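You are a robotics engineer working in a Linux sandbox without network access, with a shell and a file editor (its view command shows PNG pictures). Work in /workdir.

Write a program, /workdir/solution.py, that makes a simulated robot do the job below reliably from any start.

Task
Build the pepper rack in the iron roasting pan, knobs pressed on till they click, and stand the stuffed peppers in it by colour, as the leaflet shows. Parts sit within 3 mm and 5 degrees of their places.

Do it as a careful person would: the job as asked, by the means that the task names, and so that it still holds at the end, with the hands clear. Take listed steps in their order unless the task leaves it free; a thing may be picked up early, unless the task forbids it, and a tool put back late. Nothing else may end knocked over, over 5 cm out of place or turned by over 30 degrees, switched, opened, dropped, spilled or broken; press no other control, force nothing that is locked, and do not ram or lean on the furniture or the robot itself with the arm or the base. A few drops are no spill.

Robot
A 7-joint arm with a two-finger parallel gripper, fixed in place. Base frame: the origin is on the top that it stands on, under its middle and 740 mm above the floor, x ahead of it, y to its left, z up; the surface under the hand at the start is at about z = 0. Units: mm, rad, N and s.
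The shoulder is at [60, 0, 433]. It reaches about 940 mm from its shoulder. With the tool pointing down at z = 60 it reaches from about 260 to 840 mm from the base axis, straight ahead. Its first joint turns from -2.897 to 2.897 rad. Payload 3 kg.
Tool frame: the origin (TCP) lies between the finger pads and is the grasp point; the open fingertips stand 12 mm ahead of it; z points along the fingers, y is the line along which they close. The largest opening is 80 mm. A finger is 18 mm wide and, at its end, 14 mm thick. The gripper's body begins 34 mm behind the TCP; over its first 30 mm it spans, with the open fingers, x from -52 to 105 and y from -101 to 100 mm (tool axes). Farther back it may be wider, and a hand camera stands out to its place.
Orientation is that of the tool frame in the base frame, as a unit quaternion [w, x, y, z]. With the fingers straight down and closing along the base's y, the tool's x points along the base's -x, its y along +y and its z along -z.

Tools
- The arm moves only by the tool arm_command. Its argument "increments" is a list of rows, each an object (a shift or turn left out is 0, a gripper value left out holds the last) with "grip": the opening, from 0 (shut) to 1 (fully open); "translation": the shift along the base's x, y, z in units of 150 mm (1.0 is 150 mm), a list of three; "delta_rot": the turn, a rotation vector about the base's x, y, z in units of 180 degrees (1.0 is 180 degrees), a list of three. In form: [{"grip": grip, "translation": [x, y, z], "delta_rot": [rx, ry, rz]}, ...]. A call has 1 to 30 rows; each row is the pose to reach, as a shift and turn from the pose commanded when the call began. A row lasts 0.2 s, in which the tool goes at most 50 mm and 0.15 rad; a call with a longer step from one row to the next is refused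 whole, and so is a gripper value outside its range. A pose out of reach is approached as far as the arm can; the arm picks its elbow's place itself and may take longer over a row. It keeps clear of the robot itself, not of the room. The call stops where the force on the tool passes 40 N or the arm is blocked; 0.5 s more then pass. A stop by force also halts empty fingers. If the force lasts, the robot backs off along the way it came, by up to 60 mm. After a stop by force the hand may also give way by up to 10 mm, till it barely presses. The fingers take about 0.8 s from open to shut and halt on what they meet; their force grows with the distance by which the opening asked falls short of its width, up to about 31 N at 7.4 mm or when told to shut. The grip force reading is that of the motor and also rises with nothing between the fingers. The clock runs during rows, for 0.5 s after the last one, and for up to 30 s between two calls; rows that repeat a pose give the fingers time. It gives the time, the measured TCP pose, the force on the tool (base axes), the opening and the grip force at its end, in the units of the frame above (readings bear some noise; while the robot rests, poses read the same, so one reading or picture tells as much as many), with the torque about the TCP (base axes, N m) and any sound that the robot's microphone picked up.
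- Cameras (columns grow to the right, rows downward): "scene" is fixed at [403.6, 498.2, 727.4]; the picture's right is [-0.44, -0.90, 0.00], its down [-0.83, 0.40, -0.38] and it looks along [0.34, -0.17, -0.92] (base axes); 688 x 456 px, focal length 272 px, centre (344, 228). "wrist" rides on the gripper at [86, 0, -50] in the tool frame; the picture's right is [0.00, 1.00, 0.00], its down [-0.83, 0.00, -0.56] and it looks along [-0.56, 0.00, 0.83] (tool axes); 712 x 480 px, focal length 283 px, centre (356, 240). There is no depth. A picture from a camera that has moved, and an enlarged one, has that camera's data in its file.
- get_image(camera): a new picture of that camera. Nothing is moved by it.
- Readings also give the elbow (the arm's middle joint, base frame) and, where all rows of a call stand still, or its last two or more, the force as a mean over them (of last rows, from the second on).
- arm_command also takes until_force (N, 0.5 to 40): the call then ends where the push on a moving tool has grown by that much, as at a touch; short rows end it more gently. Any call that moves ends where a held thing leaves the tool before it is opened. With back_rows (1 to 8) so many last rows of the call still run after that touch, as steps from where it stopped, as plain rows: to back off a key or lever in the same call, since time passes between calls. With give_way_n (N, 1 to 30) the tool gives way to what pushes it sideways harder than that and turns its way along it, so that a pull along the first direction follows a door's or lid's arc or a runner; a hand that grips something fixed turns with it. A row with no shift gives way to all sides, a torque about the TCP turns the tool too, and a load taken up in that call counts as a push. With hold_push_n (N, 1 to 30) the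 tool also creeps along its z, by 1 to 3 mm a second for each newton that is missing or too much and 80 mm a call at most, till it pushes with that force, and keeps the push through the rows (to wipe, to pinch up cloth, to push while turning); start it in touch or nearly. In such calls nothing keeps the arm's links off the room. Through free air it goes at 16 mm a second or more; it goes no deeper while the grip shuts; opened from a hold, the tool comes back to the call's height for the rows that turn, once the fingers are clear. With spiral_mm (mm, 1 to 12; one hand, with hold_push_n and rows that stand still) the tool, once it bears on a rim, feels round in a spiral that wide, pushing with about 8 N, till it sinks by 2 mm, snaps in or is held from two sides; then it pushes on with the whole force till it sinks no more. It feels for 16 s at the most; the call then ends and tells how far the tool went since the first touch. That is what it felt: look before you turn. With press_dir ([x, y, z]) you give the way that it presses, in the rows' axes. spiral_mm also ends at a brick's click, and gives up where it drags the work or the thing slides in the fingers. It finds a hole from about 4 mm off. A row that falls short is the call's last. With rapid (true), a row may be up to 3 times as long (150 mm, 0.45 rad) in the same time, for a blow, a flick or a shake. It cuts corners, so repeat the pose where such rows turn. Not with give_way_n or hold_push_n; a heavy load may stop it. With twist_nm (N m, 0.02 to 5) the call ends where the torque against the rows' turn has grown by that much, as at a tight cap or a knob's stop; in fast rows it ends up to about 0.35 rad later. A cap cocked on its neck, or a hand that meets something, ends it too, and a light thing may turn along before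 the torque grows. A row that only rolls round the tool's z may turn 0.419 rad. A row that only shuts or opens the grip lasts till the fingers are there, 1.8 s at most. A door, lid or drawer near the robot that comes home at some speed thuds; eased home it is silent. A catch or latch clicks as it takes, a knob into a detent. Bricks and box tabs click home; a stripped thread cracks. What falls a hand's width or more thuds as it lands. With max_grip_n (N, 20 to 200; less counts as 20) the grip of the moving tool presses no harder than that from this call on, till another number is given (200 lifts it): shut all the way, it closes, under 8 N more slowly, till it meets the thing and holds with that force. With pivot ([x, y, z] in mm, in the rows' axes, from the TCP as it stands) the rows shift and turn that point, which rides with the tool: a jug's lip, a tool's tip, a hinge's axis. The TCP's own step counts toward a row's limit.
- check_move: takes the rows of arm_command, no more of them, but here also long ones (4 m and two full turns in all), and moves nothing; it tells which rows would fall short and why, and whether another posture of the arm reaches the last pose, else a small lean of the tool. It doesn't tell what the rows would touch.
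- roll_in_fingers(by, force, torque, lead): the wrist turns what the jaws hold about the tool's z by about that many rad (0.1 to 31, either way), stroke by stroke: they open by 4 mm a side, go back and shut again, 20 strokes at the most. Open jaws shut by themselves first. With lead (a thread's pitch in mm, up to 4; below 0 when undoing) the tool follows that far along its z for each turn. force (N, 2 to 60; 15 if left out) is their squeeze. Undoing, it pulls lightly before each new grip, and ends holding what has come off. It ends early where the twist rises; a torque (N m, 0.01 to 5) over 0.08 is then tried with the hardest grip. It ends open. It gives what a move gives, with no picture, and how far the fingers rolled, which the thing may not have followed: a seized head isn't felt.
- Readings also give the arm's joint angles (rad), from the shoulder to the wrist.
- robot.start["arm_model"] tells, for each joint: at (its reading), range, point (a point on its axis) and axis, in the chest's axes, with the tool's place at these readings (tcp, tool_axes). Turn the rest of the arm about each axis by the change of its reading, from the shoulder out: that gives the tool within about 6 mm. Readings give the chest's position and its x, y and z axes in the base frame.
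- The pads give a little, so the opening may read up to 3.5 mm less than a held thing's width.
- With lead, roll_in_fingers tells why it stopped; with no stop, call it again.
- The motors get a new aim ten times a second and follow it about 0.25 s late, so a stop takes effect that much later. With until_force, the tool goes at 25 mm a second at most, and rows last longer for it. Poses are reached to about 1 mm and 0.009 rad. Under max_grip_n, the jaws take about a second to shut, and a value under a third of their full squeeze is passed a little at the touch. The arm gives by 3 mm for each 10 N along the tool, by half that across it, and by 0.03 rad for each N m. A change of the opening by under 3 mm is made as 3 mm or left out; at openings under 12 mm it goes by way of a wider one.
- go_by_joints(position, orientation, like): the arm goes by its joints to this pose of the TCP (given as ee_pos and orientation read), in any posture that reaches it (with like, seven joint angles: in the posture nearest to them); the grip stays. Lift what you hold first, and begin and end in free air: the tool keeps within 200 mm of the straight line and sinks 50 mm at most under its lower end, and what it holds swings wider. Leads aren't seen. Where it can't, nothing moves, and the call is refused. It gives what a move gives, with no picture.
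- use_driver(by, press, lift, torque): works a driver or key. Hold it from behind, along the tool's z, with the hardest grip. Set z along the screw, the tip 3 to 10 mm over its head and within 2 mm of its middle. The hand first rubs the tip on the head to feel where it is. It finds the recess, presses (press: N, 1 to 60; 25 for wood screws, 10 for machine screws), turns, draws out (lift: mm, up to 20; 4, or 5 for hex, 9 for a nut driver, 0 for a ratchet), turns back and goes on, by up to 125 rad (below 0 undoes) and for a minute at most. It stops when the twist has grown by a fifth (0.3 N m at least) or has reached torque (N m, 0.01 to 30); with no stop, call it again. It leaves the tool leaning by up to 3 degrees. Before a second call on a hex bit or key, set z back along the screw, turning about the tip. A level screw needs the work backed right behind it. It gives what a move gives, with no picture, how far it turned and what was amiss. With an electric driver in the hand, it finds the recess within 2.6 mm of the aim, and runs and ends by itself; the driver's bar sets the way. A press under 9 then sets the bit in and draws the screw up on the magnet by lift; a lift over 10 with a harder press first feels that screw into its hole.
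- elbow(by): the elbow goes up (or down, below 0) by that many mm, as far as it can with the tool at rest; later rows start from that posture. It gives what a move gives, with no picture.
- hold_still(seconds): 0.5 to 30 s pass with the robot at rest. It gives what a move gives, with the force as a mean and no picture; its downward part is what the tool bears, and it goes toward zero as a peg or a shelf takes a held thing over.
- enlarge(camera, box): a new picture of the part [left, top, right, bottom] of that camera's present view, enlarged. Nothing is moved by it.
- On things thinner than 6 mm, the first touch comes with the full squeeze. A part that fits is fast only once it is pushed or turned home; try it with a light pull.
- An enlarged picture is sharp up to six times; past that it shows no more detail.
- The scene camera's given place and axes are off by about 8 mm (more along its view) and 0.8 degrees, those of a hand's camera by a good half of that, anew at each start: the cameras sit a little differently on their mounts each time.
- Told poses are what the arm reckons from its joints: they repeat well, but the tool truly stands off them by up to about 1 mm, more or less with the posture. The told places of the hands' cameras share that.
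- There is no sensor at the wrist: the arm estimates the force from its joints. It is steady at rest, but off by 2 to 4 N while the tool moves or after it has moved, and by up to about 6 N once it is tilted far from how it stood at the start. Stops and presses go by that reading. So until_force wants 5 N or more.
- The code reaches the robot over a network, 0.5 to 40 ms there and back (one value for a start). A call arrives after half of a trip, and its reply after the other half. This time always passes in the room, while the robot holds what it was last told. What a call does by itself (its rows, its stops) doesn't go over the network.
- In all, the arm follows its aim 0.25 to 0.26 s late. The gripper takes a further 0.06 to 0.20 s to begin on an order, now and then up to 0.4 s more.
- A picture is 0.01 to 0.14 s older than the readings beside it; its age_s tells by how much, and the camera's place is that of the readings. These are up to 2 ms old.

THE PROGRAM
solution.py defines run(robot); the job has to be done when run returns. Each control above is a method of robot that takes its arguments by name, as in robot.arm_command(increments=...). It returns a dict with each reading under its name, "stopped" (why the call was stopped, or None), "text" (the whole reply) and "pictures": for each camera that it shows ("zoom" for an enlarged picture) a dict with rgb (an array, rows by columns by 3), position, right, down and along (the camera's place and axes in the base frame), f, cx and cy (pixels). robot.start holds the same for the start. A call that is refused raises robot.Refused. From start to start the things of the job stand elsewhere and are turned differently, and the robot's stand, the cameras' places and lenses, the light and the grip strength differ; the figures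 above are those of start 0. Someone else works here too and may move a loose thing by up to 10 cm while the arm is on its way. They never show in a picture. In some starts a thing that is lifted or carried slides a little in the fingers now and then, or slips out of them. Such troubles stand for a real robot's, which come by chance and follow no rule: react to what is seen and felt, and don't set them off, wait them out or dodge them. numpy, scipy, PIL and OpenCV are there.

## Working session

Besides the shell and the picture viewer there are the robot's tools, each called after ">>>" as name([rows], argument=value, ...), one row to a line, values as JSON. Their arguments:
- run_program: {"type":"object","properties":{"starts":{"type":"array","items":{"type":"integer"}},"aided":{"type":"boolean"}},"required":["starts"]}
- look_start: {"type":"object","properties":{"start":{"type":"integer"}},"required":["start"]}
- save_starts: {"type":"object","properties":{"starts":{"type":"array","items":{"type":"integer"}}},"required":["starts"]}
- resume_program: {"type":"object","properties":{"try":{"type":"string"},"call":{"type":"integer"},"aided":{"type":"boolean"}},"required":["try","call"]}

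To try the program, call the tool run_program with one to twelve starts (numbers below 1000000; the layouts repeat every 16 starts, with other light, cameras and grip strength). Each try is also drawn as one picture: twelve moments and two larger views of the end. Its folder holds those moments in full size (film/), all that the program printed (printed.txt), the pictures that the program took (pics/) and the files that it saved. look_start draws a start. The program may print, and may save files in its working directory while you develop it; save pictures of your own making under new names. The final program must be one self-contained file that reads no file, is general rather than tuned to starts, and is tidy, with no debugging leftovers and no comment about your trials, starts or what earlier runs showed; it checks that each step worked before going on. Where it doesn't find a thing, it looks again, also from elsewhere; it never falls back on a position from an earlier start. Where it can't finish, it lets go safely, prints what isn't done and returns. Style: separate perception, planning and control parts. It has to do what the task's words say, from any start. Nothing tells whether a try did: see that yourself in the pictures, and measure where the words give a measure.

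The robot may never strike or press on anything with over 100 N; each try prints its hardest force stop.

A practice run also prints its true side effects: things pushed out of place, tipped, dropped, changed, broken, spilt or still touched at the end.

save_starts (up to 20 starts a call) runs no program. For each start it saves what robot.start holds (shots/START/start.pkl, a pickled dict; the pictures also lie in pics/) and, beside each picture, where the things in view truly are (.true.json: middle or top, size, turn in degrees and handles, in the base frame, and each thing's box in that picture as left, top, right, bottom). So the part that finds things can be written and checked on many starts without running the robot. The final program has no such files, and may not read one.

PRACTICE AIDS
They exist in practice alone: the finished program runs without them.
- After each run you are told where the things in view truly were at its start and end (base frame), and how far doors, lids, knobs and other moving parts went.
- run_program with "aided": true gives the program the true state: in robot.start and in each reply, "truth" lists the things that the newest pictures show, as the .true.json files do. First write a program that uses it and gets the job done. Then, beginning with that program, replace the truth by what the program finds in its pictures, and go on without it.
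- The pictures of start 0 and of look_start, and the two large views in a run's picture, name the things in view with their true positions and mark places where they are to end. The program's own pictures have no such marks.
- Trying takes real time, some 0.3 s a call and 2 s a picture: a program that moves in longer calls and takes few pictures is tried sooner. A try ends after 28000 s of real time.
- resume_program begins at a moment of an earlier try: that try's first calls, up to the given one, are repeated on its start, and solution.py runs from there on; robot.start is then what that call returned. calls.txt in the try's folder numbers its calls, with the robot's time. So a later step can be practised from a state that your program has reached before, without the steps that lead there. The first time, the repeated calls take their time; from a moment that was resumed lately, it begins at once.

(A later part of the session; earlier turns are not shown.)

```bash
cd /workdir && wc -l src/*.py && cat src/00_head.py src/10_geometry.py src/20_things.py
```

```text
   25 src/00_head.py
  141 src/10_geometry.py
  452 src/20_things.py
  337 src/30_perception.py
  288 src/40_planning.py
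  196 src/50_control.py
  434 src/60_job.py
 1873 total
"""Build the pepper rack in the roasting pan and stand the stuffed peppers in it.

The leaflet's steps: two legs into the pan's slots, the holed plate onto their pins, a knob pressed
onto each pin, then the yellow peppers into the middle row, the green ones into the inner holes of
the outer rows and the red ones into the corners.

Units are mm, rad and N. A pose is a 4x4 matrix, in the base frame unless it is said otherwise.
Parts of the program: geometry, the things of the job, perception, planning, control, the job.
"""
import copy
from collections import Counter
from dataclasses import dataclass, field
from itertools import chain, islice

import cv2
import numpy as np
from scipy import ndimage
from scipy.optimize import least_squares, linear_sum_assignment
from scipy.spatial.transform import Rotation


class Setback(Exception):
    """A step did not work out; it may be tried again after a fresh look."""


# ======================================================================================= geometry

inverse = np.linalg.inv
norm = np.linalg.norm
POINTING_DOWN = np.diag([-1.0, 1.0, -1.0])


def frame(position=(0, 0, 0), turn=(0, 0, 0)):
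    """The pose with this origin and rotation vector."""
    pose = np.eye(4)
    pose[:3, :3] = Rotation.from_rotvec(turn).as_matrix()
    pose[:3, 3] = position
    return pose


def level(x=0.0, y=0.0, z=0.0, yaw=0.0):
    """An upright pose."""
    return frame((x, y, z), (0, 0, yaw))


def raised(pose, height):
    return level(z=height) @ pose


def turn_about(height, turn):
    """A turn about a point of the z axis."""
    return frame((0, 0, height), turn) @ level(z=-height)


def transform(pose, points):
    """Points (M, 3) under one pose, or under each of a stack of poses."""
    moved = np.asarray(points, float) @ np.swapaxes(pose[..., :3, :3], -1, -2)
    return moved + (pose[:3, 3] if pose.ndim == 2 else pose[:, None, :3, 3])


def turn_between(start, end):
    """The rotation vector that takes one pose's axes to another's."""
    return Rotation.from_matrix(end[..., :3, :3] @ np.swapaxes(start[..., :3, :3], -1, -2)).as_rotvec()


def yaw_of(pose):
    return np.arctan2(pose[1, 0], pose[0, 0])


def tilt_of(pose):
    return np.arccos(np.clip(pose[2, 2], -1, 1))


def tool_pose(position, heading, lean=0.0, roll=0.0):
    """A tool pose, or a stack of them. The hand camera looks towards the heading, and a lean
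    below zero raises it."""
    angles = np.stack(np.broadcast_arrays(heading, roll, np.negative(lean)), -1)
    pose = np.zeros(angles.shape[:-1] + (4, 4))
    pose[..., :3, :3] = Rotation.from_euler("ZXY", angles).as_matrix() @ POINTING_DOWN
    pose[..., :3, 3] = position
    pose[..., 3, 3] = 1
    return pose


def tool_angles(pose):
    """Heading, lean and roll of a tool pose, or of a stack of them."""
    return (np.arctan2(-pose[..., 0, 1], pose[..., 1, 1]), np.arctan2(-pose[..., 2, 0], -pose[..., 2, 2]),
            np.arcsin(np.clip(pose[..., 2, 1], -1, 1)))


def wrap(angle, middle=0.0):
    return (angle - middle + np.pi) % (2 * np.pi) - np.pi + middle


def grid(centre, radius, step):
    """The points of a square grid that lie within a circle."""
    ticks = np.arange(-(radius // step), radius // step + 1) * step
    offsets = np.stack(np.meshgrid(ticks, ticks), -1).reshape(-1, 2)
    return offsets[norm(offsets, axis=1) <= radius] + np.asarray(centre[:2])


def outline(half_x, half_y, corner, z):
    """The vertices of a level rounded rectangle, counter-clockwise."""
    angles = np.linspace(0, 2 * np.pi, 48, endpoint=False) + np.pi / 48
    rays = np.stack([np.cos(angles), np.sin(angles)], 1)
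    points = np.sign(rays) * [half_x - corner, half_y - corner] + corner * rays
    return np.c_[points, np.full(len(points), z)]


def circle(radius, z, centre=(0, 0)):
    return outline(radius, radius, radius, z) + [centre[0], centre[1], 0]


def along(loop, count, measure=None):
    """Evenly spaced points on a closed polygon, with their unit tangents. The spacing is taken on
    `measure`, the same polygon in other coordinates, where that is given."""
    measure = loop if measure is None else measure
    lengths = norm(np.roll(measure, -1, 0) - measure, axis=1) + 1e-9
    ends = np.cumsum(lengths)
    stations = (np.arange(count) + 0.5) * ends[-1] / count
    side = np.searchsorted(ends, stations)
    steps = (np.roll(loop, -1, 0) - loop)[side]
    points = loop[side] + steps * (1 - (ends[side] - stations) / lengths[side])[:, None]
    return points, steps / (norm(steps, axis=1, keepdims=True) + 1e-9)


def turned_body(profile):
    """Surface points of a round body from its (height, radius) profile."""
    return np.concatenate([circle(radius, height) for height, radius in profile])


class Block:
    """A box with rounded upright edges: the stand-in for a solid in tests of clearance."""

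    def __init__(self, xs, ys, zs, corner=0.0, pose=np.eye(4)):
        spans = np.sort([xs, ys, zs], axis=1)
        self.half = (spans[:, 1] - spans[:, 0]) / 2
        self.pose = pose @ frame(spans.mean(1))
        self.corner = corner

    def under(self, pose):
        block = copy.copy(self)
        block.pose = pose @ self.pose
        return block

    def distance(self, points):
        local = np.abs((points - self.pose[:3, 3]) @ self.pose[:3, :3]) - self.half
        x, y = local[..., 0] + self.corner, local[..., 1] + self.corner
        side = np.hypot(np.maximum(x, 0), np.maximum(y, 0)) + np.minimum(np.maximum(x, y), 0) - self.corner
        end = local[..., 2]
        return np.hypot(np.maximum(side, 0), np.maximum(end, 0)) + np.minimum(np.maximum(side, end), 0)

    def surface(self, spacing):
        ticks = [np.linspace(-half, half, int(np.ceil(2 * half / spacing)) + 1) for half in self.half]
        points = np.stack(np.meshgrid(*ticks), -1).reshape(-1, 3)
        points = points[np.isclose(np.abs(points), self.half).any(1)]
        core = np.clip(points[:, :2], self.corner - self.half[:2], self.half[:2] - self.corner)
        beyond = points[:, :2] - core
        points[:, :2] = core + beyond * np.minimum(1, self.corner / (norm(beyond, axis=1, keepdims=True) + 1e-9))
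        return transform(self.pose, points)


def post(radius, zs, x=0.0, y=0.0):
    return Block((x - radius, x + radius), (y - radius, y + radius), zs, corner=radius)


# ========================================================================== the things of the job

PAN_FLOOR, PAN_TOP, PLATE_TOP, PIN_X = 5.0, 20.0, 2.7, 114.0
BOARD_TOP, HOLDER_HEIGHT = 8.0, 14.0
RACK_HEIGHT = PAN_FLOOR + 40.0
HOLES = {"yellow": [(-50, 0), (0, 0), (50, 0)],
         "green": [(x, y) for x in (-25, 25) for y in (-44, 44)],
         "red": [(x, y) for x in (-75, 75) for y in (-44, 44)]}
ALL_HOLES = [hole for holes in HOLES.values() for hole in holes]
PEPPER_PROFILE = [(0, 4), (5, 6.3), (10, 8), (20, 10.6), (30, 12.2), (40, 13.3), (50, 14), (60, 14.2),
                  (64, 14), (67, 13), (69, 10.5), (70, 8)]
KNOB_CAP = [(19.5, 13), (21, 14), (27.3, 14), (29, 13.6), (30.4, 12.6), (31.5, 11.2), (32.2, 9.5), (32.4, 8)]
KNOB_STEM = [(0, 11.9), (19.5, 11.9)]

# Cues weigh the logarithms of red, green and blue so that a thing scores higher than what is beside it.
BRIGHT, DARK, STEEL, BLUE = (0.2, 0.3, 0.5), (-0.33, -0.33, -0.33), (-0.7, 0, 1), (0, 0, 1)
REDDISH = (1, -1.5, 0.5)
SKIN_CUES = {"yellow": (0, 1, -1), "red": (1, -1, 0), "green": (-0.75, 1, -0.25)}


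class Rim:
    """Sharp edges of a flat face, as level loops in the frame `face` that have the material on their left.
    Edges that run along x get `crowding` times their share of the points."""

    def __init__(self, loops, count, cue, face=np.eye(4), sunk=False, crowding=1):
        samples = [along(loop, count, loop * (crowding, 1, 1)) for loop in loops]
        points, tangents = map(np.concatenate, zip(*samples))
        self.points, self.tangents, self.normal = transform(face, points), tangents @ face[:3, :3].T, face[:3, 2]
        self.cue, self.sunk = cue, sunk

    def trace(self, pose, view):
        """Points and tangents of the edges that show. A hole's far rim merges with its wall."""
        sight = transform(inverse(pose), view.eye) - self.points
        shown = sight @ self.normal > 0.25 * norm(sight, axis=1)
        if self.sunk:
            shown &= (sight * np.cross(self.tangents, self.normal)).sum(1) < 0.1 * sight @ self.normal
        return self.points[shown], self.tangents[shown]


class Silhouette:
    """The outline of a thing made of convex pieces, each given by its surface points."""

    def __init__(self, pieces, count, cue=None):
        self.pieces, self.count, self.cue = pieces, count, cue

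    def trace(self, pose, view):
        pixels = [view.project(transform(pose, piece)).astype(np.float32) for piece in self.pieces]
        corners = [cv2.convexHull(uv, clockwise=True, returnPoints=False)[:, 0] for uv in pixels]
        traced = []
        for own, piece in enumerate(self.pieces):
            points, tangents = along(piece[corners[own]], self.count, pixels[own][corners[own]])
            outer = np.ones(len(points), bool)
            for other in set(range(len(self.pieces))) - {own}:
                polygon = pixels[other][corners[other]]
                outer &= [cv2.pointPolygonTest(polygon, tuple(uv), True) < -1
                          for uv in view.project(transform(pose, points)).tolist()]
            traced.append((points[outer], tangents[outer]))
        return tuple(map(np.concatenate, zip(*traced)))


class Probes:
    """Pairs of spots, one on a thing and one beside it, by whose contrast it is searched for."""

    def __init__(self, loops, count, gap, cue, scale=0.25, face=np.eye(4)):
        points, tangents = map(np.concatenate, zip(*[along(loop, count) for loop in loops]))
        outward = np.cross(tangents, (0, 0, 1))
        self.spots = np.stack([transform(face, points + side * gap * outward) for side in (-1, 1)])
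        self.gap, self.cue, self.scale = gap, cue, scale


@dataclass(eq=False)
class Fallen:
    """How a part that has fallen is searched for and taken: its probes, the turns (degrees, about x and y)
    and heights of its middle that are tried, the moves that leave it looking much the same, its grasps,
    and its pose when it lies on a level top with its weight over the origin."""
    probes: Probes
    tips: list
    heights: range
    lookalikes: list
    grasps: list
    lying: np.ndarray = None


@dataclass(eq=False)
class Grasp:
    """A way to hold a part: the tool's pose in the part's frame, and the fingers' opening before it is taken,
    on it and to let it go. `play` is how far it may shift and turn between the pads. To ease the hand's lean,
    it may be let go at a slant and some height, from where it tips into place."""
    tool: np.ndarray
    opening: float
    width: float
    release: float
    cost: float
    play: tuple
    slant: np.ndarray = None
    lift: float = 0.0

    def placings(self, poses, tool):
        """The poses of the tool, which is at `tool` in the part's frame, that leave the part at these poses."""
        return raised(poses @ (tool if self.slant is None else self.slant @ tool), self.lift)


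@dataclass(eq=False)
class Kind:
    """What is known of one kind of thing. Its frame is upright, with the origin at its foot."""
    name: str
    blocks: list
    pieces: list
    edges: list
    probes: Probes
    rest_height: float = 0.0
    least_merit: float = 0.5
    round: bool = False
    hides_its_edges: bool = False
    all_edges: list = field(default_factory=list)
    fallen: Fallen = None
    grasps: list = field(default_factory=list)
    holder: list = field(default_factory=list)
    hover: float = 70.0
    lead: float = 28.0
    squeeze: float = 200.0
    push: float = 10.0
    home_gap: float = 11.0

    @property
    def turns(self):
        """The turns about its upright axis that leave it as it is."""
        return np.array([level(yaw=yaw) for yaw in np.arange(0, 2 * np.pi - 0.01, np.pi / 12 if self.round else np.pi)])

    @property
    def middle(self):
        heights = np.concatenate(self.pieces)[:, 2]
        return np.array([0, 0, (heights.min() + heights.max()) / 2])


def box_corners(xs, ys, zs):
    return np.array([(x, y, z) for x in xs for y in ys for z in zs], float)


def grasps_at(point, headings, leans, openings, cost=0.0, play=(3, 0.7, 3, 0.01, 0.08, 0), face=np.eye(4)):
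    """Grasps about one point, from above a face; the more the hand leans, the more it costs."""
    return [Grasp(face @ tool_pose(point, np.radians(heading), np.radians(lean)), *openings, cost + abs(lean) / 25, play)
            for heading in headings for lean in leans]


def side_grasps(height, leans, overlap, openings, cost=0.0, slant=0, lift=0.0):
    """Grasps on a point of a part's axis, with the fingertips `overlap` beyond it."""
    return [Grasp(tool_pose((0, 0, height), 0, np.radians(lean)) @ level(z=overlap - 12), *openings,
                  cost + (abs(lean) - slant) / 40, (2, 0.7, 2, 0.02, 0.12, 0.04),
                  turn_about(17, (0, np.radians(slant) * np.sign(lean), 0)) if slant else None, lift)
            for lean in leans]


def both_ways(angles):
    return [side * angle for side in (-1, 1) for angle in angles]


def flank(height):
    """A frame on a part's axis whose z points out of the part's side."""
    return frame((0, 0, height), (0, np.pi / 2, 0))


def end_for_end(height):
    return turn_about(height, (np.pi, 0, 0))


def lying(tilt, balance, height):
    """The pose of a part that is tilted (degrees), with a point of its axis at some height over the origin."""
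    return frame((0, 0, height), (0, np.radians(tilt), 0)) @ level(z=-balance)


def hole_loops(z):
    return [circle(15.85, z, hole)[::-1] for hole in ALL_HOLES]


def make_pan():
    wall = np.concatenate([outline(134, 79, 11.5, 0), outline(135, 80, 12.4, 16.3), outline(134, 79, 11.4, 18.7),
                           outline(131.8, 76.8, 9.2, 20)])
    blocks = [Block((-135, 135), (-80, 80), (0, PAN_FLOOR), corner=12)]
    for side in (-1, 1):
        blocks += [Block((-135, 135), (72 * side, 80 * side), (0, 20)),
                   Block((104 * side, 135 * side), (-80, 80), (0, 20))]
    return Kind("pan", blocks, [wall], [Silhouette([wall], 160, DARK)],
                Probes([outline(135, 80, 12, 17)], 48, 10, DARK), least_merit=0.3)


def make_leaflet():
    """An A3 card that leans back on a prop; the origin is the middle of its lower edge. The wall is
    behind it, askew by up to ten degrees."""
    slope = frame(turn=(np.radians(60), 0, 0))
    sheet = outline(210, 148.5, 0.5, 0) + (0, 152.5, 0)
    blocks = [Block((-214, 214), (0, 305), (-25, 3), pose=slope), Block((-214, 214), (120, 200), (0, 200)),
              Block((-214, 214), (45, 120), (0, 75))]
    blocks += [Block((0, 900 * side), (0, 600), (0, 900), pose=level(y=185, yaw=-side * np.radians(10)))
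               for side in (-1, 1)]
    return Kind("leaflet", blocks, [transform(slope, sheet)], [Rim([sheet], 140, BRIGHT, slope)],
                Probes([sheet], 48, 18, BRIGHT, face=slope), least_merit=0.3)


def make_leg():
    body = box_corners((-4, 4), (-55, 55), (0, 40))
    pin = turned_body([(40, 4), (55, 4), (60, 1.7)])
    top, side = outline(3.45, 54.4, 0.1, 40), outline(19.4, 54.4, 0.1, 4)
    sides = [flank(20), level(yaw=np.pi) @ flank(20)]
    all_edges = [Rim([top], 70, None, face, crowding=5) for face in (np.eye(4), end_for_end(20))]
    all_edges += [Rim([side], 90, None, face) for face in sides] + [Silhouette([pin], 44), Rim([circle(1.7, 60)], 14, None)]

    openings, flat, spinning = (28, 8, 24), (1, 0.5, 3, 0, 0, 0.01), (1, 0.5, 3, 0, 0, 0.08)
    grasps = []
    for point, cost in (((0, 0, 35), 0.0), ((0, 0, 43), 0.8), ((0, -25, 36), 1.5), ((0, 25, 36), 1.5)):
        grasps += grasps_at(point, [90], (0, -15, -30, -42, 15), openings, cost, flat)
    grasps += grasps_at((0, 0, 54), range(0, 180, 15), [0], openings, 3.0, spinning)
    grasps += grasps_at((0, 0, 56), range(0, 180, 15), [-15, -30], openings, 3.0, spinning)

    rescuing = side_grasps(53, [*range(-98, -49, 8), 42, 50, 58], 7, (18, 8, 18))
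    for overlap, cost in ((4, 2.0), (2.5, 5.0)):
        rescuing += side_grasps(51.5, range(-114, -65, 8), overlap, (18, 8, 18), cost)
    for shift in (-38, -20, 20, 38):
        for height, leans, cost in ((9, [0], 0.0), (11.5, (0, -15, 15), 1.0), (13, (-30, -42, 25), 1.0)):
            rescuing += grasps_at((0, shift, height), (-90, 90), leans, (49, 40, 49), cost + abs(shift) / 20, face=sides[0])
    fallen = Fallen(Probes([side], 32, 6, STEEL, 0.15, sides[0]), [(0, 65), (0, 90), (0, 115)], range(4, 50, 10),
                    [end_for_end(20)], grasps + rescuing, lying(90, 20.5, 4))
    return Kind("leg", [Block((-4, 4), (-55, 55), (0, 40)), post(4, (40, 60))], [body, pin],
                [Rim([top], 160, STEEL, crowding=3)], Probes([top], 32, 3.6, STEEL, 0.15), rest_height=BOARD_TOP,
                hides_its_edges=True, all_edges=all_edges, fallen=fallen, grasps=grasps,
                holder=[Block((-10, 10), (-62, 62), (-BOARD_TOP, HOLDER_HEIGHT))])


def make_plate():
    spans = [((-128, 128), (-68, 68), (0, PLATE_TOP))]
    spans += [((-128, 128), (65 * side, 68 * side), (0, 13)) for side in (-1, 1)]
    grasps = grasps_at((0, 0, 3), [90], [0], (80, 68.5, 80)) + grasps_at((0, 0, 4), [90], [-10], (80, 68.5, 80), 1.0)
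    for shift in (-25, 25):
        grasps += grasps_at((shift, 0, 4), [90], (0, -10, -18), (35, 18.5, 33), cost=2.5)
    for height, cost in ((8, 6.0), (12.2, 8.0)):
        grasps += grasps_at((0, 0, height), [90], [0], (80, 68.5, 80), cost)
    probes = Probes(hole_loops(PLATE_TOP), 5, 7, BLUE)
    fallen = Fallen(probes, [(0, 0), (14, 0), (-14, 0), (0, 10), (0, -10)], range(7, 75, 11), [], grasps)
    return Kind("plate", [Block(*span) for span in spans], [box_corners(*span) for span in spans],
                [Rim(hole_loops(PLATE_TOP), 32, BLUE, sunk=True)], probes, rest_height=22.0, hides_its_edges=True,
                all_edges=[Rim(hole_loops(PLATE_TOP), 48, None, sunk=True)], fallen=fallen, grasps=grasps,
                holder=[Block((95 * side, 108 * side), (-76, 76), (-22, 0)) for side in (-1, 1)], hover=65.0)


def make_knob():
    pieces = [turned_body(KNOB_CAP), turned_body(KNOB_STEM)]
    bore = Rim([circle(4.2, 0)[::-1]], 24, BRIGHT, end_for_end(0))
    grasps = grasps_at((0, 0, 25), [0], (0, -12, -24, -36), (46, 27, 40))
    rescuing = grasps_at((0, 0, 4), (-90, 90), [0], (44, 32, 42), 2.0, face=flank(16))
    for slant in (0, 20):
        rescuing += side_grasps(24, both_ways(range(36, 110, 12)), 7, (40, 27, 38), slant / 20, slant)
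        rescuing += side_grasps(8, both_ways(range(126, 180, 12)), 8, (38, 24, 36), slant / 20, slant)
    turns = [(turn, 0, 0) for turn in np.arange(1, 8) * np.pi / 4] + [(0, np.pi / 2, 0), (0, -np.pi / 2, 0)]
    fallen = Fallen(Probes([circle(15, 0)], 12, 7, REDDISH, 0.15, flank(16)), [(0, 90)],
                    range(14, 90, 10), [turn_about(16, turn) for turn in turns], grasps + rescuing, lying(84, 17, 13.6))
    return Kind("knob", [post(14, (19, 32)), post(12, (0, 19))], pieces, [Silhouette(pieces, 60)],
                Probes([circle(14.5, 27)], 12, 6.5, REDDISH, 0.15), rest_height=BOARD_TOP, round=True,
                all_edges=[Silhouette(pieces, 70), bore], fallen=fallen, grasps=grasps)


def make_pepper():
    body, filling = turned_body(PEPPER_PROFILE), circle(8.3, 68.8)
    section = [(height, side * radius, 0) for side in (-1, 1) for height, radius in PEPPER_PROFILE[::-side]]
    openings = (39, 27, 34)
    grasps = grasps_at((0, 0, 62), [0], (0, -12, -24, -32), openings)
    grasps += grasps_at((0, 0, 66), [0], (0, -12, -24, -32), openings, cost=1.0)
    grasps += grasps_at((0, 0, 70), [0], (-36, -41), openings, cost=2.5)
    rescuing = grasps_at((0, 0, 4), (-90, 90), [0], (80, 69, 78), 4.0, face=flank(35))
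    rescuing += side_grasps(56, both_ways(range(36, 122, 12)), 7, openings)
    rescuing += side_grasps(56, both_ways(range(48, 110, 12)), 7, openings, 1.5, slant=28, lift=20.0)
    fallen = Fallen(Probes([np.array(section, float)], 20, 6, None, 0.25, frame(turn=(0, -np.pi / 2, 0))),
                    [(0, 20), (0, 55), (0, 85)], range(12, 95, 10), [end_for_end(38)], grasps + rescuing, lying(86, 45, 13.8))
    return Kind("pepper", [post(14.3, (40, 66)), post(12, (66, 70)), post(13, (20, 40)), post(10, (0, 20))], [body],
                [Rim([filling], 40, BLUE)], Probes([filling], 12, 3.2, BLUE, 0.5), rest_height=5.0, least_merit=0.3,
                round=True, all_edges=[Silhouette([body], 140), Rim([filling], 60, BLUE)], fallen=fallen, grasps=grasps,
                holder=[post(42, (-5, 30))], hover=85.0, lead=52.0, squeeze=20.0, push=6.0, home_gap=22.0)


PAN, LEAFLET, LEG, PLATE, KNOB, PEPPER = (make() for make in (make_pan, make_leaflet, make_leg, make_plate,
                                                              make_knob, make_pepper))
RACK_HOLES = Rim(hole_loops(RACK_HEIGHT + PLATE_TOP), 32, BLUE, sunk=True)

# The leaflet's steps: the kind of part, its colour, and its seats in the pan's frame.
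STEPS = [(LEG, None, [level(x, 0, PAN_FLOOR) for x in (-PIN_X, PIN_X)]),
         (PLATE, None, [level(0, 0, RACK_HEIGHT)]),
         (KNOB, None, [level(x, 0, RACK_HEIGHT + 3) for x in (-PIN_X, PIN_X)])]
STEPS += [(PEPPER, colour, [level(x, y, PAN_FLOOR) for x, y in holes]) for colour, holes in HOLES.items()]

# The parts board, seen from under the plate's middle with the legs towards -y.
BOARD = Block((-140, 140), (-215, 85), (-BOARD_TOP, 0))

# The table, and the robot's own platform, column and pole.
STAND = [Block((-195, 153), (-122, 222), (0, 102)), post(82, (0, 420), x=60), post(45, (0, 900), x=-150, y=170)]
STAND_PIECES = [box_corners((-195, 153), (-122, 222), (65, 102)), turned_body([(100, 80), (240, 80)]) + (60, 0, 0)]
TABLE = Block((-2000, 2000), (-2000, 2000), (-200, 0))


def finger_spans(opening):
    """The pads and shanks of the fingers in the tool's frame."""
    spans = []
    for side in (-1, 1):
        face = side * opening / 2
        spans += [((-9, 9), (face, face + side * 14.5), (-8, 12)),
                  ((-9, 9), (face + side * 4, face + side * 18), (-13, -8)),
                  ((-9, 9), (face + side * 6, face + side * 22), (-19, -13)),
                  ((-10, 10), (face + side * 6, face + side * 27), (-36, -19))]
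    return spans


HAND = [Block((-22, 22), (-101, 101), (-50, -35), corner=15), Block((-30, 30), (-101, 101), (-100, -50), corner=20),
        Block((-52, -20), (-20, 20), (-88, -43.5)),
        Block((-16, 16), (-17, 17), (-32, -3), pose=frame((86, 0, -50), (0, np.radians(-34), 0))),
        Block((20, 100), (-10, 10), (-110, -70)), post(48, (-250, -100))]


@dataclass(eq=False)
class Thing:
    kind: Kind
    pose: np.ndarray
    colour: str = None

    @property
    def name(self):
        return f"{self.colour} {self.kind.name}" if self.colour else self.kind.name

    @property
    def middle(self):
        return transform(self.pose, self.kind.middle)

    @property
    def upright(self):
        return tilt_of(self.pose) < 0.01

    def blocks(self):
        return [block.under(self.pose) for block in self.kind.blocks]

    def pieces(self):
        return [transform(self.pose, piece) for piece in self.kind.pieces]


@dataclass(eq=False)
class Spot:
    """A place for a part: a pose in the frame of the thing that it belongs to, else in the base frame."""
    kind: Kind
    offset: np.ndarray
    owner: Thing = None
    colour: str = None

    @property
    def pose(self):
        return self.offset if self.owner is None else self.owner.pose @ self.offset

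    @property
    def poses(self):
        return self.pose @ self.kind.turns

    def bears(self, part, above=4.0):
        """Tells whether a part stands on this spot, or up to some height above it."""
        x, y, z = (part.pose - self.pose)[:3, 3]
        turned = min(norm(turn_between(pose, part.pose)) for pose in self.poses)
        return part.kind is self.kind and np.hypot(x, y) < 3.5 and -4 < z < above and turned < (0.2 if self.kind.round else 0.08)


@dataclass(eq=False)
class Hold:
    """A part in the fingers, with its pose in the tool's frame."""
    part: Thing
    grasp: Grasp
    pose: np.ndarray

    def points(self):
        return np.concatenate([block.under(self.pose).surface(8) for block in self.part.kind.blocks])


class World:
    """Where the program believes that things are."""

    def __init__(self):
        self.forget()

    def forget(self):
        self.pan = None
        self.leaflet = None
        self.steps = []
        self.built = {}
        self.loose = []
        self.lost = []
        self.hold = None
        self.board = None
        self.holders = []
        self.homes = []

    def set_pan(self, pan):
        self.pan = pan
        self.steps = [[Spot(kind, seat, pan, colour) for seat in seats] for kind, colour, seats in STEPS]

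    def set_board(self, plate, leg):
        far_side = transform(inverse(plate.pose), leg.middle)[1] > 0
        self.board = level(*plate.pose[:2, 3], BOARD_TOP, yaw_of(plate.pose) + np.pi * far_side)
        self.holders.append(BOARD.under(self.board))

    def open_seats(self):
        """The empty seats of the first step that isn't done."""
        return next(filter(None, ([seat for seat in step if seat not in self.built] for step in self.steps)), [])

    def things(self, *left_out):
        known = [self.pan, self.leaflet, *self.loose, *self.built.values()]
        return [thing for thing in known if thing is not None and thing not in left_out]

    def obstacles(self, *left_out):
        return [TABLE] + STAND + self.holders + [block for thing in self.things(*left_out) for block in thing.blocks()]

    def screens(self, *left_out):
        """The convex pieces that may hide things from a camera."""
        return STAND_PIECES + [piece for thing in self.things(*left_out) for piece in thing.pieces()]

    def supply(self, kind, colour=None):
        return [part for part in self.loose if part.kind is kind and colour in (None, part.colour)]

    def add(self, part):
        """Take note of a part that stands as it was laid out, and of what holds it."""
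        self.loose.append(part)
        self.homes.append(Spot(part.kind, part.pose))
        self.holders += [block.under(part.pose) for block in part.kind.holder]

    def regain(self, part, pose):
        """A lost part has been found. It may stand in a seat, but a knob there has yet to be pressed."""
        self.lost.remove(part)
        part.pose = pose
        for seat in (seat for step in self.steps for seat in step if seat not in self.built):
            if seat.bears(part) and seat.colour == part.colour and part.kind is not KNOB:
                self.built[seat], part.pose = part, seat.pose
                return
        self.loose.append(part)

    def lose(self, part):
        """A part is not where it was believed to be. Its pose stays, as the place to search round."""
        self.loose = [other for other in self.loose if other is not part]
        self.built = {seat: other for seat, other in self.built.items() if other is not part}
        self.lost.append(part)

    def move(self, thing, pose):
        thing.pose = pose
        if thing is self.pan:
            for seat, part in self.built.items():
                part.pose = seat.pose

    def edges_of(self, thing):
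        """A thing's edges; the plate's holes count among the pan's once the plate is on."""
        racked = thing is self.pan and any(seat.kind is PLATE for seat in self.built)
        return thing.kind.edges + [RACK_HOLES] * racked
```

```bash
cd /workdir && cat src/30_perception.py
```

```text
# ===================================================================================== perception

# How far a fitted pose may go from its first guess: shifts along and turns about three axes.
SLIDING = (20, 20, 0, 0, 0, 0.2)
SHIFTING = (20, 20, 0, 0, 0, 0)
NUDGED = (1, 1, 0, 0, 0, 0.02)
TUMBLING = (20, 20, 20, 0.4, 0.4, 0.4)
MOUNT_ERROR = (4, 4, 8, 0.015, 0.015, 0.015)
FIXED = (0, 0, 0, 0, 0, 0)
SKIN_SHADES = {"yellow": (-0.1, -0.25, -1.2), "red": (-0.35, -1.6, -1.5), "green": (-1.4, -1.05, -1.6), None: (0, 0, 0)}


def camera_pose(picture):
    """The told pose of a picture's camera: x right, y down, z along its view."""
    axes = np.array([picture["right"], picture["down"], picture["along"]], float).T
    return frame(picture["position"], Rotation.from_matrix(axes).as_rotvec())


class Camera:
    def __init__(self, mount):
        self.mount = mount


class View:
    """A picture, with the pose of its camera's carrier and a mask of the parts that can be used."""

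    def __init__(self, picture, camera, carrier):
        self.rgb = np.asarray(picture["rgb"], np.uint8)
        self.focal, self.centre = picture["f"], np.array([picture["cx"], picture["cy"]]) - 0.5
        self.camera, self.carrier = camera, carrier
        self.mask = np.zeros(self.rgb.shape[:2], np.uint8)
        self.mask[3:-3, 3:-3] = 1

    @property
    def pose(self):
        return self.carrier @ self.camera.mount

    @property
    def eye(self):
        return self.pose[:3, 3]

    def remounted(self, mount_error):
        view = copy.copy(self)
        view.camera = Camera(self.camera.mount @ mount_error)
        return view

    def project(self, points, mount_error=np.eye(4)):
        local = transform(inverse(self.pose @ mount_error), points)
        return self.centre + self.focal * local[..., :2] / np.maximum(local[..., 2:], 5)

    def scale_at(self, point):
        """Pixels per mm."""
        return self.focal / max(transform(inverse(self.pose), point)[2], 20)

    def without(self, pieces, above=-np.inf):
        """This view, less what these convex pieces hide of things at or below a height."""
        view = copy.copy(self)
        view.mask = self.mask.copy()
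        for piece in pieces:
            if piece[:, 2].max() > above + 2 and (transform(inverse(self.pose), piece)[:, 2] > 5).any():
                pixels = np.clip(self.project(np.maximum(piece, (-np.inf, -np.inf, above))), -2e4, 2e4)
                polygon = cv2.convexHull(pixels.astype(np.int32))
                cv2.fillConvexPoly(view.mask, polygon, 0)
                cv2.polylines(view.mask, [polygon], True, 0, 7)
        return view

    def lookup(self, image, pixels):
        height, width = self.mask.shape
        return image[np.clip(pixels[..., 1] + 0.5, 0, height - 1).astype(int),
                     np.clip(pixels[..., 0] + 0.5, 0, width - 1).astype(int)]

    def shows(self, points):
        return self.lookup(self.mask, self.project(points)) > 0

    def tone(self, cue):
        """The cue's value in each pixel, or NaN where the view can't be used."""
        tone = np.log(cv2.GaussianBlur(self.rgb.astype(np.float32), (0, 0), 0.7) + 10) @ np.float32(cue)
        return np.where(self.mask > 0, tone, np.float32(np.nan))


@dataclass
class Fit:
    """A fitted pose, the share of the edge points in view that bear it out, the count of those that do so
    strongly less a share of the others, and how far (mm) they leave it free to shift."""
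    pose: np.ndarray
    support: float
    evidence: float
    doubt: float
    mount_error: np.ndarray


def match_edge(edge, pose, view, screens, reach):
    """Look across a modelled edge, up to `reach` mm, for the step in the picture that it belongs to.
    Gives the model's points in view, the pixels found for them (NaN: none), the edge's normals and the
    strengths of the steps."""
    points, tangents = edge.trace(pose, view)
    placed = transform(pose, points)
    shown = view.without(screens, placed[:, 2].mean()).shows(placed) if len(points) else []
    if not np.any(shown):
        return np.zeros((0, 3)), np.zeros((0, 2)), np.zeros((0, 2)), np.zeros(0)
    points, tangents, placed = points[shown], tangents[shown], placed[shown]
    pixels = view.project(placed)
    direction = view.project(transform(pose, points + 0.05 * tangents)) - pixels
    direction /= norm(direction, axis=1, keepdims=True) + 1e-12
    normals = direction[:, ::-1] * (-1, 1)

    span = max(2.0, reach * view.scale_at(placed.mean(0)))
    steps = np.arange(-span - 3, span + 3.01, 0.5)
    profiles = 0
    for aside in (-1, 0, 1):
        spots = np.float32(pixels[:, None] + steps[:, None] * normals[:, None] + aside * direction[:, None])
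        profiles += (cv2.remap(view.rgb, spots, None, cv2.INTER_CUBIC, borderMode=cv2.BORDER_REPLICATE) / 255) ** 2.2 / 3
    slopes = ndimage.gaussian_filter1d(profiles, 1.8, axis=1, order=1)
    slopes /= ndimage.gaussian_filter1d(profiles, 8, axis=1) + 0.004
    response = norm(slopes, axis=2) / 1.7 if edge.cue is None else -slopes @ edge.cue
    peaks = (response >= np.roll(response, 1, 1)) & (response > np.roll(response, -1, 1)) & (np.abs(steps) <= span)
    merit = np.where(peaks & (response > 0.012), response * np.exp(-0.5 * (steps / span) ** 2), 0)
    best = np.clip(merit.argmax(1), 1, len(steps) - 2)
    offsets = np.where(merit.max(1) > 0, steps[best], np.nan)

    # The dividing by brightness pulls a peak to its dark side; the plain slope tells where the step is.
    rows = np.arange(len(points))[:, None]
    plain = ndimage.gaussian_filter1d(profiles, 1.8, axis=1, order=1)
    plain = np.einsum("psc,pc->ps", plain, slopes[rows[:, 0], best])
    near = np.clip(best[:, None] + np.arange(-3, 4), 1, len(steps) - 2)
    top = near[rows[:, 0], plain[rows, near].argmax(1)]
    before, at, after = plain[rows, top[:, None] + (-1, 0, 1)].T
    offsets += steps[top] - steps[best] + np.clip(0.25 * (before - after) / np.minimum(before - 2 * at + after, -1e-12), -0.5, 0.5)
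    return points, pixels + offsets[:, None] * normals, normals, merit.max(1)


def fit(edges, guess, views, screens=(), freedom=SLIDING, slack=4.0, pivot=None, mount_freedom=FIXED):
    """Move a pose till its edges lie on those in the views. It shifts along and turns about the axes
    of `pivot` (upright through its origin by default), and may be `slack` mm off at first."""
    pivot = level(*guess[:3, 3]) if pivot is None else pivot
    spread = np.r_[freedom, mount_freedom].astype(float)
    free = spread > 0

    def poses(values):
        change = np.zeros(12)
        change[free] = values * spread[free]
        return pivot @ frame(change[:3], change[3:6]) @ inverse(pivot) @ guess, frame(change[6:9], change[9:])

    def misses(values, matches):
        pose, mount_error = poses(values)
        return [((view.project(transform(pose, points), mount_error) - found) * normals).sum(1)
                for view, (points, found, normals, _) in matches]

    def residuals(values, matches):
        return np.r_[np.nan_to_num(np.concatenate(misses(values, matches))), 0.5 * values]

    values = np.zeros(free.sum())
    rounds = [slack] + [reach for reach in (8, 4, 2, 1) if reach < slack] + [1]
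    for reach in rounds:
        pose, mount_error = poses(values)
        matches = [(view, match_edge(edge, pose, view.remounted(mount_error), screens, reach))
                   for view in views for edge in edges]
        scale = np.mean([view.scale_at(pose[:3, 3]) for view in views])
        solution = least_squares(residuals, values, args=(matches,), loss="cauchy",
                                 f_scale=max(0.5, reach * scale / 4), max_nfev=12)
        values = solution.x
    pose, mount_error = poses(values)
    close = np.concatenate([np.abs(miss) < max(1.0, 0.5 * view.scale_at(pose[:3, 3]))
                            for miss, (view, _) in zip(misses(values, matches), matches)])
    slopes = solution.jac[:len(close)][close]
    deviations = np.sqrt(np.diag(inverse(slopes.T @ slopes + np.eye(len(values))))) * spread[free]
    strengths = np.concatenate([match[-1] for _, match in matches])
    evidence = (close * np.minimum(1, strengths / 0.06) - 0.3).sum()
    return Fit(pose, close.mean() if len(close) else 0.0, evidence, deviations.max(), mount_error)


def tones_for(probes, views, screens, pose):
    """Each view with its picture of the probes' cue, less what is hidden at the probes' height."""
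    height = transform(pose, probes.spots[0])[:, 2].mean()
    return [(view, view.without(screens, height).tone(probes.cue)) for view in views]


def contrast(probes, tones, pose, shifts, stride=1, caution=0.25):
    """How well the probes tell a thing from its surroundings (up to 1), for each level shift of a pose.
    With more caution, a thing that is only partly in view scores less."""
    spots = transform(pose, probes.spots[:, ::stride].reshape(-1, 3))
    total, count = 0.0, caution * len(spots) / 2
    for view, tone in tones:
        to_camera = inverse(view.pose)
        local = np.float32(transform(to_camera, spots)) + np.float32(shifts @ to_camera[:3, :2].T)[:, None]
        pixels = np.float32(view.centre) + view.focal * local[..., :2] / np.maximum(local[..., 2:], 5)
        on, beside = np.split(view.lookup(tone, pixels), 2, axis=1)
        votes = np.tanh((on - beside) / probes.scale)
        total, count = total + np.nansum(votes, axis=1), count + np.isfinite(votes).sum(1)
    return total / count


def search(probes, views, screens, stance, centres, yaws, count=1, apart=20.0):
    """The best few (score, pose) among a stance turned to each yaw and shifted to each centre."""
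    height = transform(stance, probes.spots[0])[:, 2].mean()
    tones = tones_for(probes, views, screens, stance)
    shown = [view.shows(np.c_[centres, np.full(len(centres), height)]) for view in views]
    centres = centres[np.flatnonzero(np.any(shown, axis=0))]
    if not len(centres):
        return []
    candidates = []
    for yaw in yaws:
        turned = level(yaw=yaw) @ stance
        rough = contrast(probes, tones, turned, centres, stride=max(1, probes.spots.shape[1] // 7))
        likely = centres[np.argsort(-rough)[:max(100, len(centres) // 40)]]
        candidates.append(np.c_[contrast(probes, tones, turned, likely), likely, np.full(len(likely), yaw)])
    candidates, best = np.concatenate(candidates), []
    while len(candidates) and len(best) < count:
        score, x, y, yaw = candidates[candidates[:, 0].argmax()]
        best.append((score, level(x, y, 0, yaw) @ stance))
        candidates = candidates[norm(candidates[:, 1:3] - (x, y), axis=1) > apart]
    return best


def colour_at(views, points):
    """The median logarithms of red, green and blue at these points."""
    samples = np.concatenate([view.lookup(view.rgb, view.project(points))[view.shows(points)] for view in views])
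    return np.median(np.log(samples + 10.0), axis=0) if len(samples) else np.zeros(3)


def pepper_colour(views, pose):
    """The skin's colour, judged against the pepper's own pale filling; None if it isn't a pepper's."""
    skin, filling = (colour_at(views, transform(pose, circle(radius, 68))) for radius in (11.5, 4))
    distances = {name: norm(skin - filling - shade) for name, shade in SKIN_SHADES.items()}
    name = min(distances, key=distances.get)
    return name if distances[name] < 0.9 else None


def locate(thing, views, world, slack=4.0, mount_freedom=FIXED):
    """Fit a standing thing near where it is believed to be. Gives the fit and how clearly (up to 1) the
    views show the thing there."""
    kind, screens = thing.kind, world.screens(thing)
    result = fit(world.edges_of(thing), thing.pose, views, screens + thing.pieces() * kind.hides_its_edges,
                 SHIFTING if kind.round else SLIDING, slack, mount_freedom=mount_freedom)
    tones = tones_for(kind.probes, [view.remounted(result.mount_error) for view in views], screens, result.pose)
    return result, contrast(kind.probes, tones, result.pose, np.zeros((1, 2)), caution=0.1)[0]


def recognise(thing, views, world, slack=4.0):
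    """The thing's pose, if the views plainly show it near where it is believed to be."""
    if not thing.upright:
        result = fit(thing.kind.all_edges, thing.pose, views, world.screens(thing), NUDGED, slack)
        return result.pose if result.support > 0.5 else None
    result, clearness = locate(thing, views, world, slack)
    plain = result.support > 0.65 and result.doubt < 0.5 and (clearness > 0.3 or thing is world.pan)
    if plain and (thing.kind is not PEPPER or pepper_colour(views, result.pose) == thing.colour):
        return result.pose
    return None


def find(kind, views, world, centre, radius, count=1, mount_freedom=FIXED):
    """Up to `count` standing things of a kind within a circle, the clearest first, each with its fit."""
    gap, size = kind.probes.gap, norm(kind.probes.spots[0, :, :2], axis=1).max()
    # Half a turn is enough: the other half looks the same, or has the leaflet facing away from the robot.
    yaws = [0.0] if kind.round else np.arctan2(centre[1], centre[0]) - np.arange(0, np.pi, 1.2 * gap / size)
    centres = grid(centre, radius, 0.8 * gap)
    for block in STAND + [block for thing in world.things() for block in thing.blocks()]:
        height = np.clip(block.pose[2, 3], kind.rest_height + 2, kind.rest_height + 2 * kind.middle[2])
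        centres = centres[block.distance(np.c_[centres, np.full(len(centres), height)]) > 0]
    rated = []
    for score, pose in search(kind.probes, views, world.screens(), level(z=kind.rest_height), centres, yaws, 2 * count + 2):
        if score > 0.3:
            result, clearness = locate(Thing(kind, pose), views, world, 1.2 * gap, mount_freedom)
            rated.append((clearness * result.support, Thing(kind, result.pose), result))
    found = []
    for merit, thing, result in sorted(rated, key=lambda entry: -entry[0]):
        if kind is PEPPER:
            thing.colour = pepper_colour(views, thing.pose)
        if merit > kind.least_merit and (kind is not PEPPER or thing.colour) \
                and all(block.distance(thing.middle) > 10 for other, _ in found for block in other.blocks()):
            found.append((thing, result))
    return found[:count]


def tidied(kind, pose):
    """A fitted pose, set upright if it is so within the fit's error. A round part that isn't gets a level y axis."""
    pieces = np.concatenate(kind.pieces) - kind.middle
    yaw = np.arctan2(pose[1, 2], pose[0, 2]) if kind.round else yaw_of(pose)
    tilt = tilt_of(pose) if tilt_of(pose) * norm(pieces, axis=1).max() > 4 else 0.0
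    if tilt and not kind.round:
        return pose
    return level(*transform(pose, kind.middle), yaw) @ frame(turn=(0, tilt, 0)) @ frame(-kind.middle)


def fallen_probes(part):
    probes = copy.copy(part.kind.fallen.probes)
    probes.cue = probes.cue or SKIN_CUES[part.colour]
    return probes


def refit(part, views, world, slack):
    """Fit a part that may lie in any way, from its believed pose and from those that look like it.
    Gives the fit and how clearly (up to 1) the views show the part there."""
    kind, screens = part.kind, world.screens(part)
    freedom = np.multiply(TUMBLING, (1, 1, 1, 1, 1, not kind.round))
    fits = [fit(kind.all_edges, pose, views, screens, freedom, slack, pose @ frame(kind.middle))
            for pose in [part.pose] + [part.pose @ move for move in kind.fallen.lookalikes]]
    result = max(fits, key=lambda result: result.evidence)
    result.pose = tidied(kind, result.pose)
    probes, pose = fallen_probes(part), result.pose
    if kind is KNOB:
        pose = frame(transform(pose, kind.middle), (0, np.pi / 2, 0)) @ frame(-kind.middle)
    elif tilt_of(pose) < 0.3:
        probes = kind.probes
    return result, contrast(probes, tones_for(probes, views, screens, pose), pose, np.zeros((1, 2)))[0]


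def find_fallen(part, views, world, centre, radius, ceiling):
    """The likeliest poses, in order, of a part that may lie in any way within a circle and below a ceiling."""
    kind, screens, probes = part.kind, world.screens(part), fallen_probes(part)
    size = norm(probes.spots[0] - kind.middle, axis=1).max()
    yaws = [0.0] if kind is KNOB else np.arange(0, 2 * np.pi if kind is PEPPER else np.pi, 1.4 * probes.gap / size)
    centres = grid(centre, radius, 0.9 * probes.gap)
    candidates = []
    for tip in kind.fallen.tips:
        for height in kind.fallen.heights:
            stance = frame((0, 0, height), np.radians([*tip, 0])) @ frame(-kind.middle)
            if height < ceiling and transform(stance, np.concatenate(kind.pieces))[:, 2].min() > -8:
                candidates += search(probes, views, screens, stance, centres, yaws, 3)
    rated, tried = [], [other.middle for other in world.things() if other.kind is kind]
    known = len(tried)
    for score, pose in sorted(candidates, key=lambda candidate: -candidate[0]):
        guess = Thing(kind, pose, part.colour)
        if score > 0.3 and len(tried) < known + 6 and all(norm(guess.middle - other) > 12 for other in tried):
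            tried.append(guess.middle)
            result, clearness = refit(guess, views, world, 1.3 * probes.gap)
            rated.append((clearness * result.support, result.pose))
    return [pose for merit, pose in sorted(rated, key=lambda entry: -entry[0]) if merit > 0.2]


def fit_in_hand(hold, view):
    """Fit a held part, which may have slid down between the pads, to a view from the hand."""
    tool = view.carrier
    pivot = level(*tool[:3, 3], tool_angles(tool)[0])
    fits = {drop: fit(hold.part.kind.all_edges, raised(tool @ hold.pose, -drop), [view], (), hold.grasp.play, 3.5, pivot)
            for drop in (0, 4, 8)}
    return fits[max(fits, key=lambda drop: fits[drop].support - 0.01 * drop)]
```

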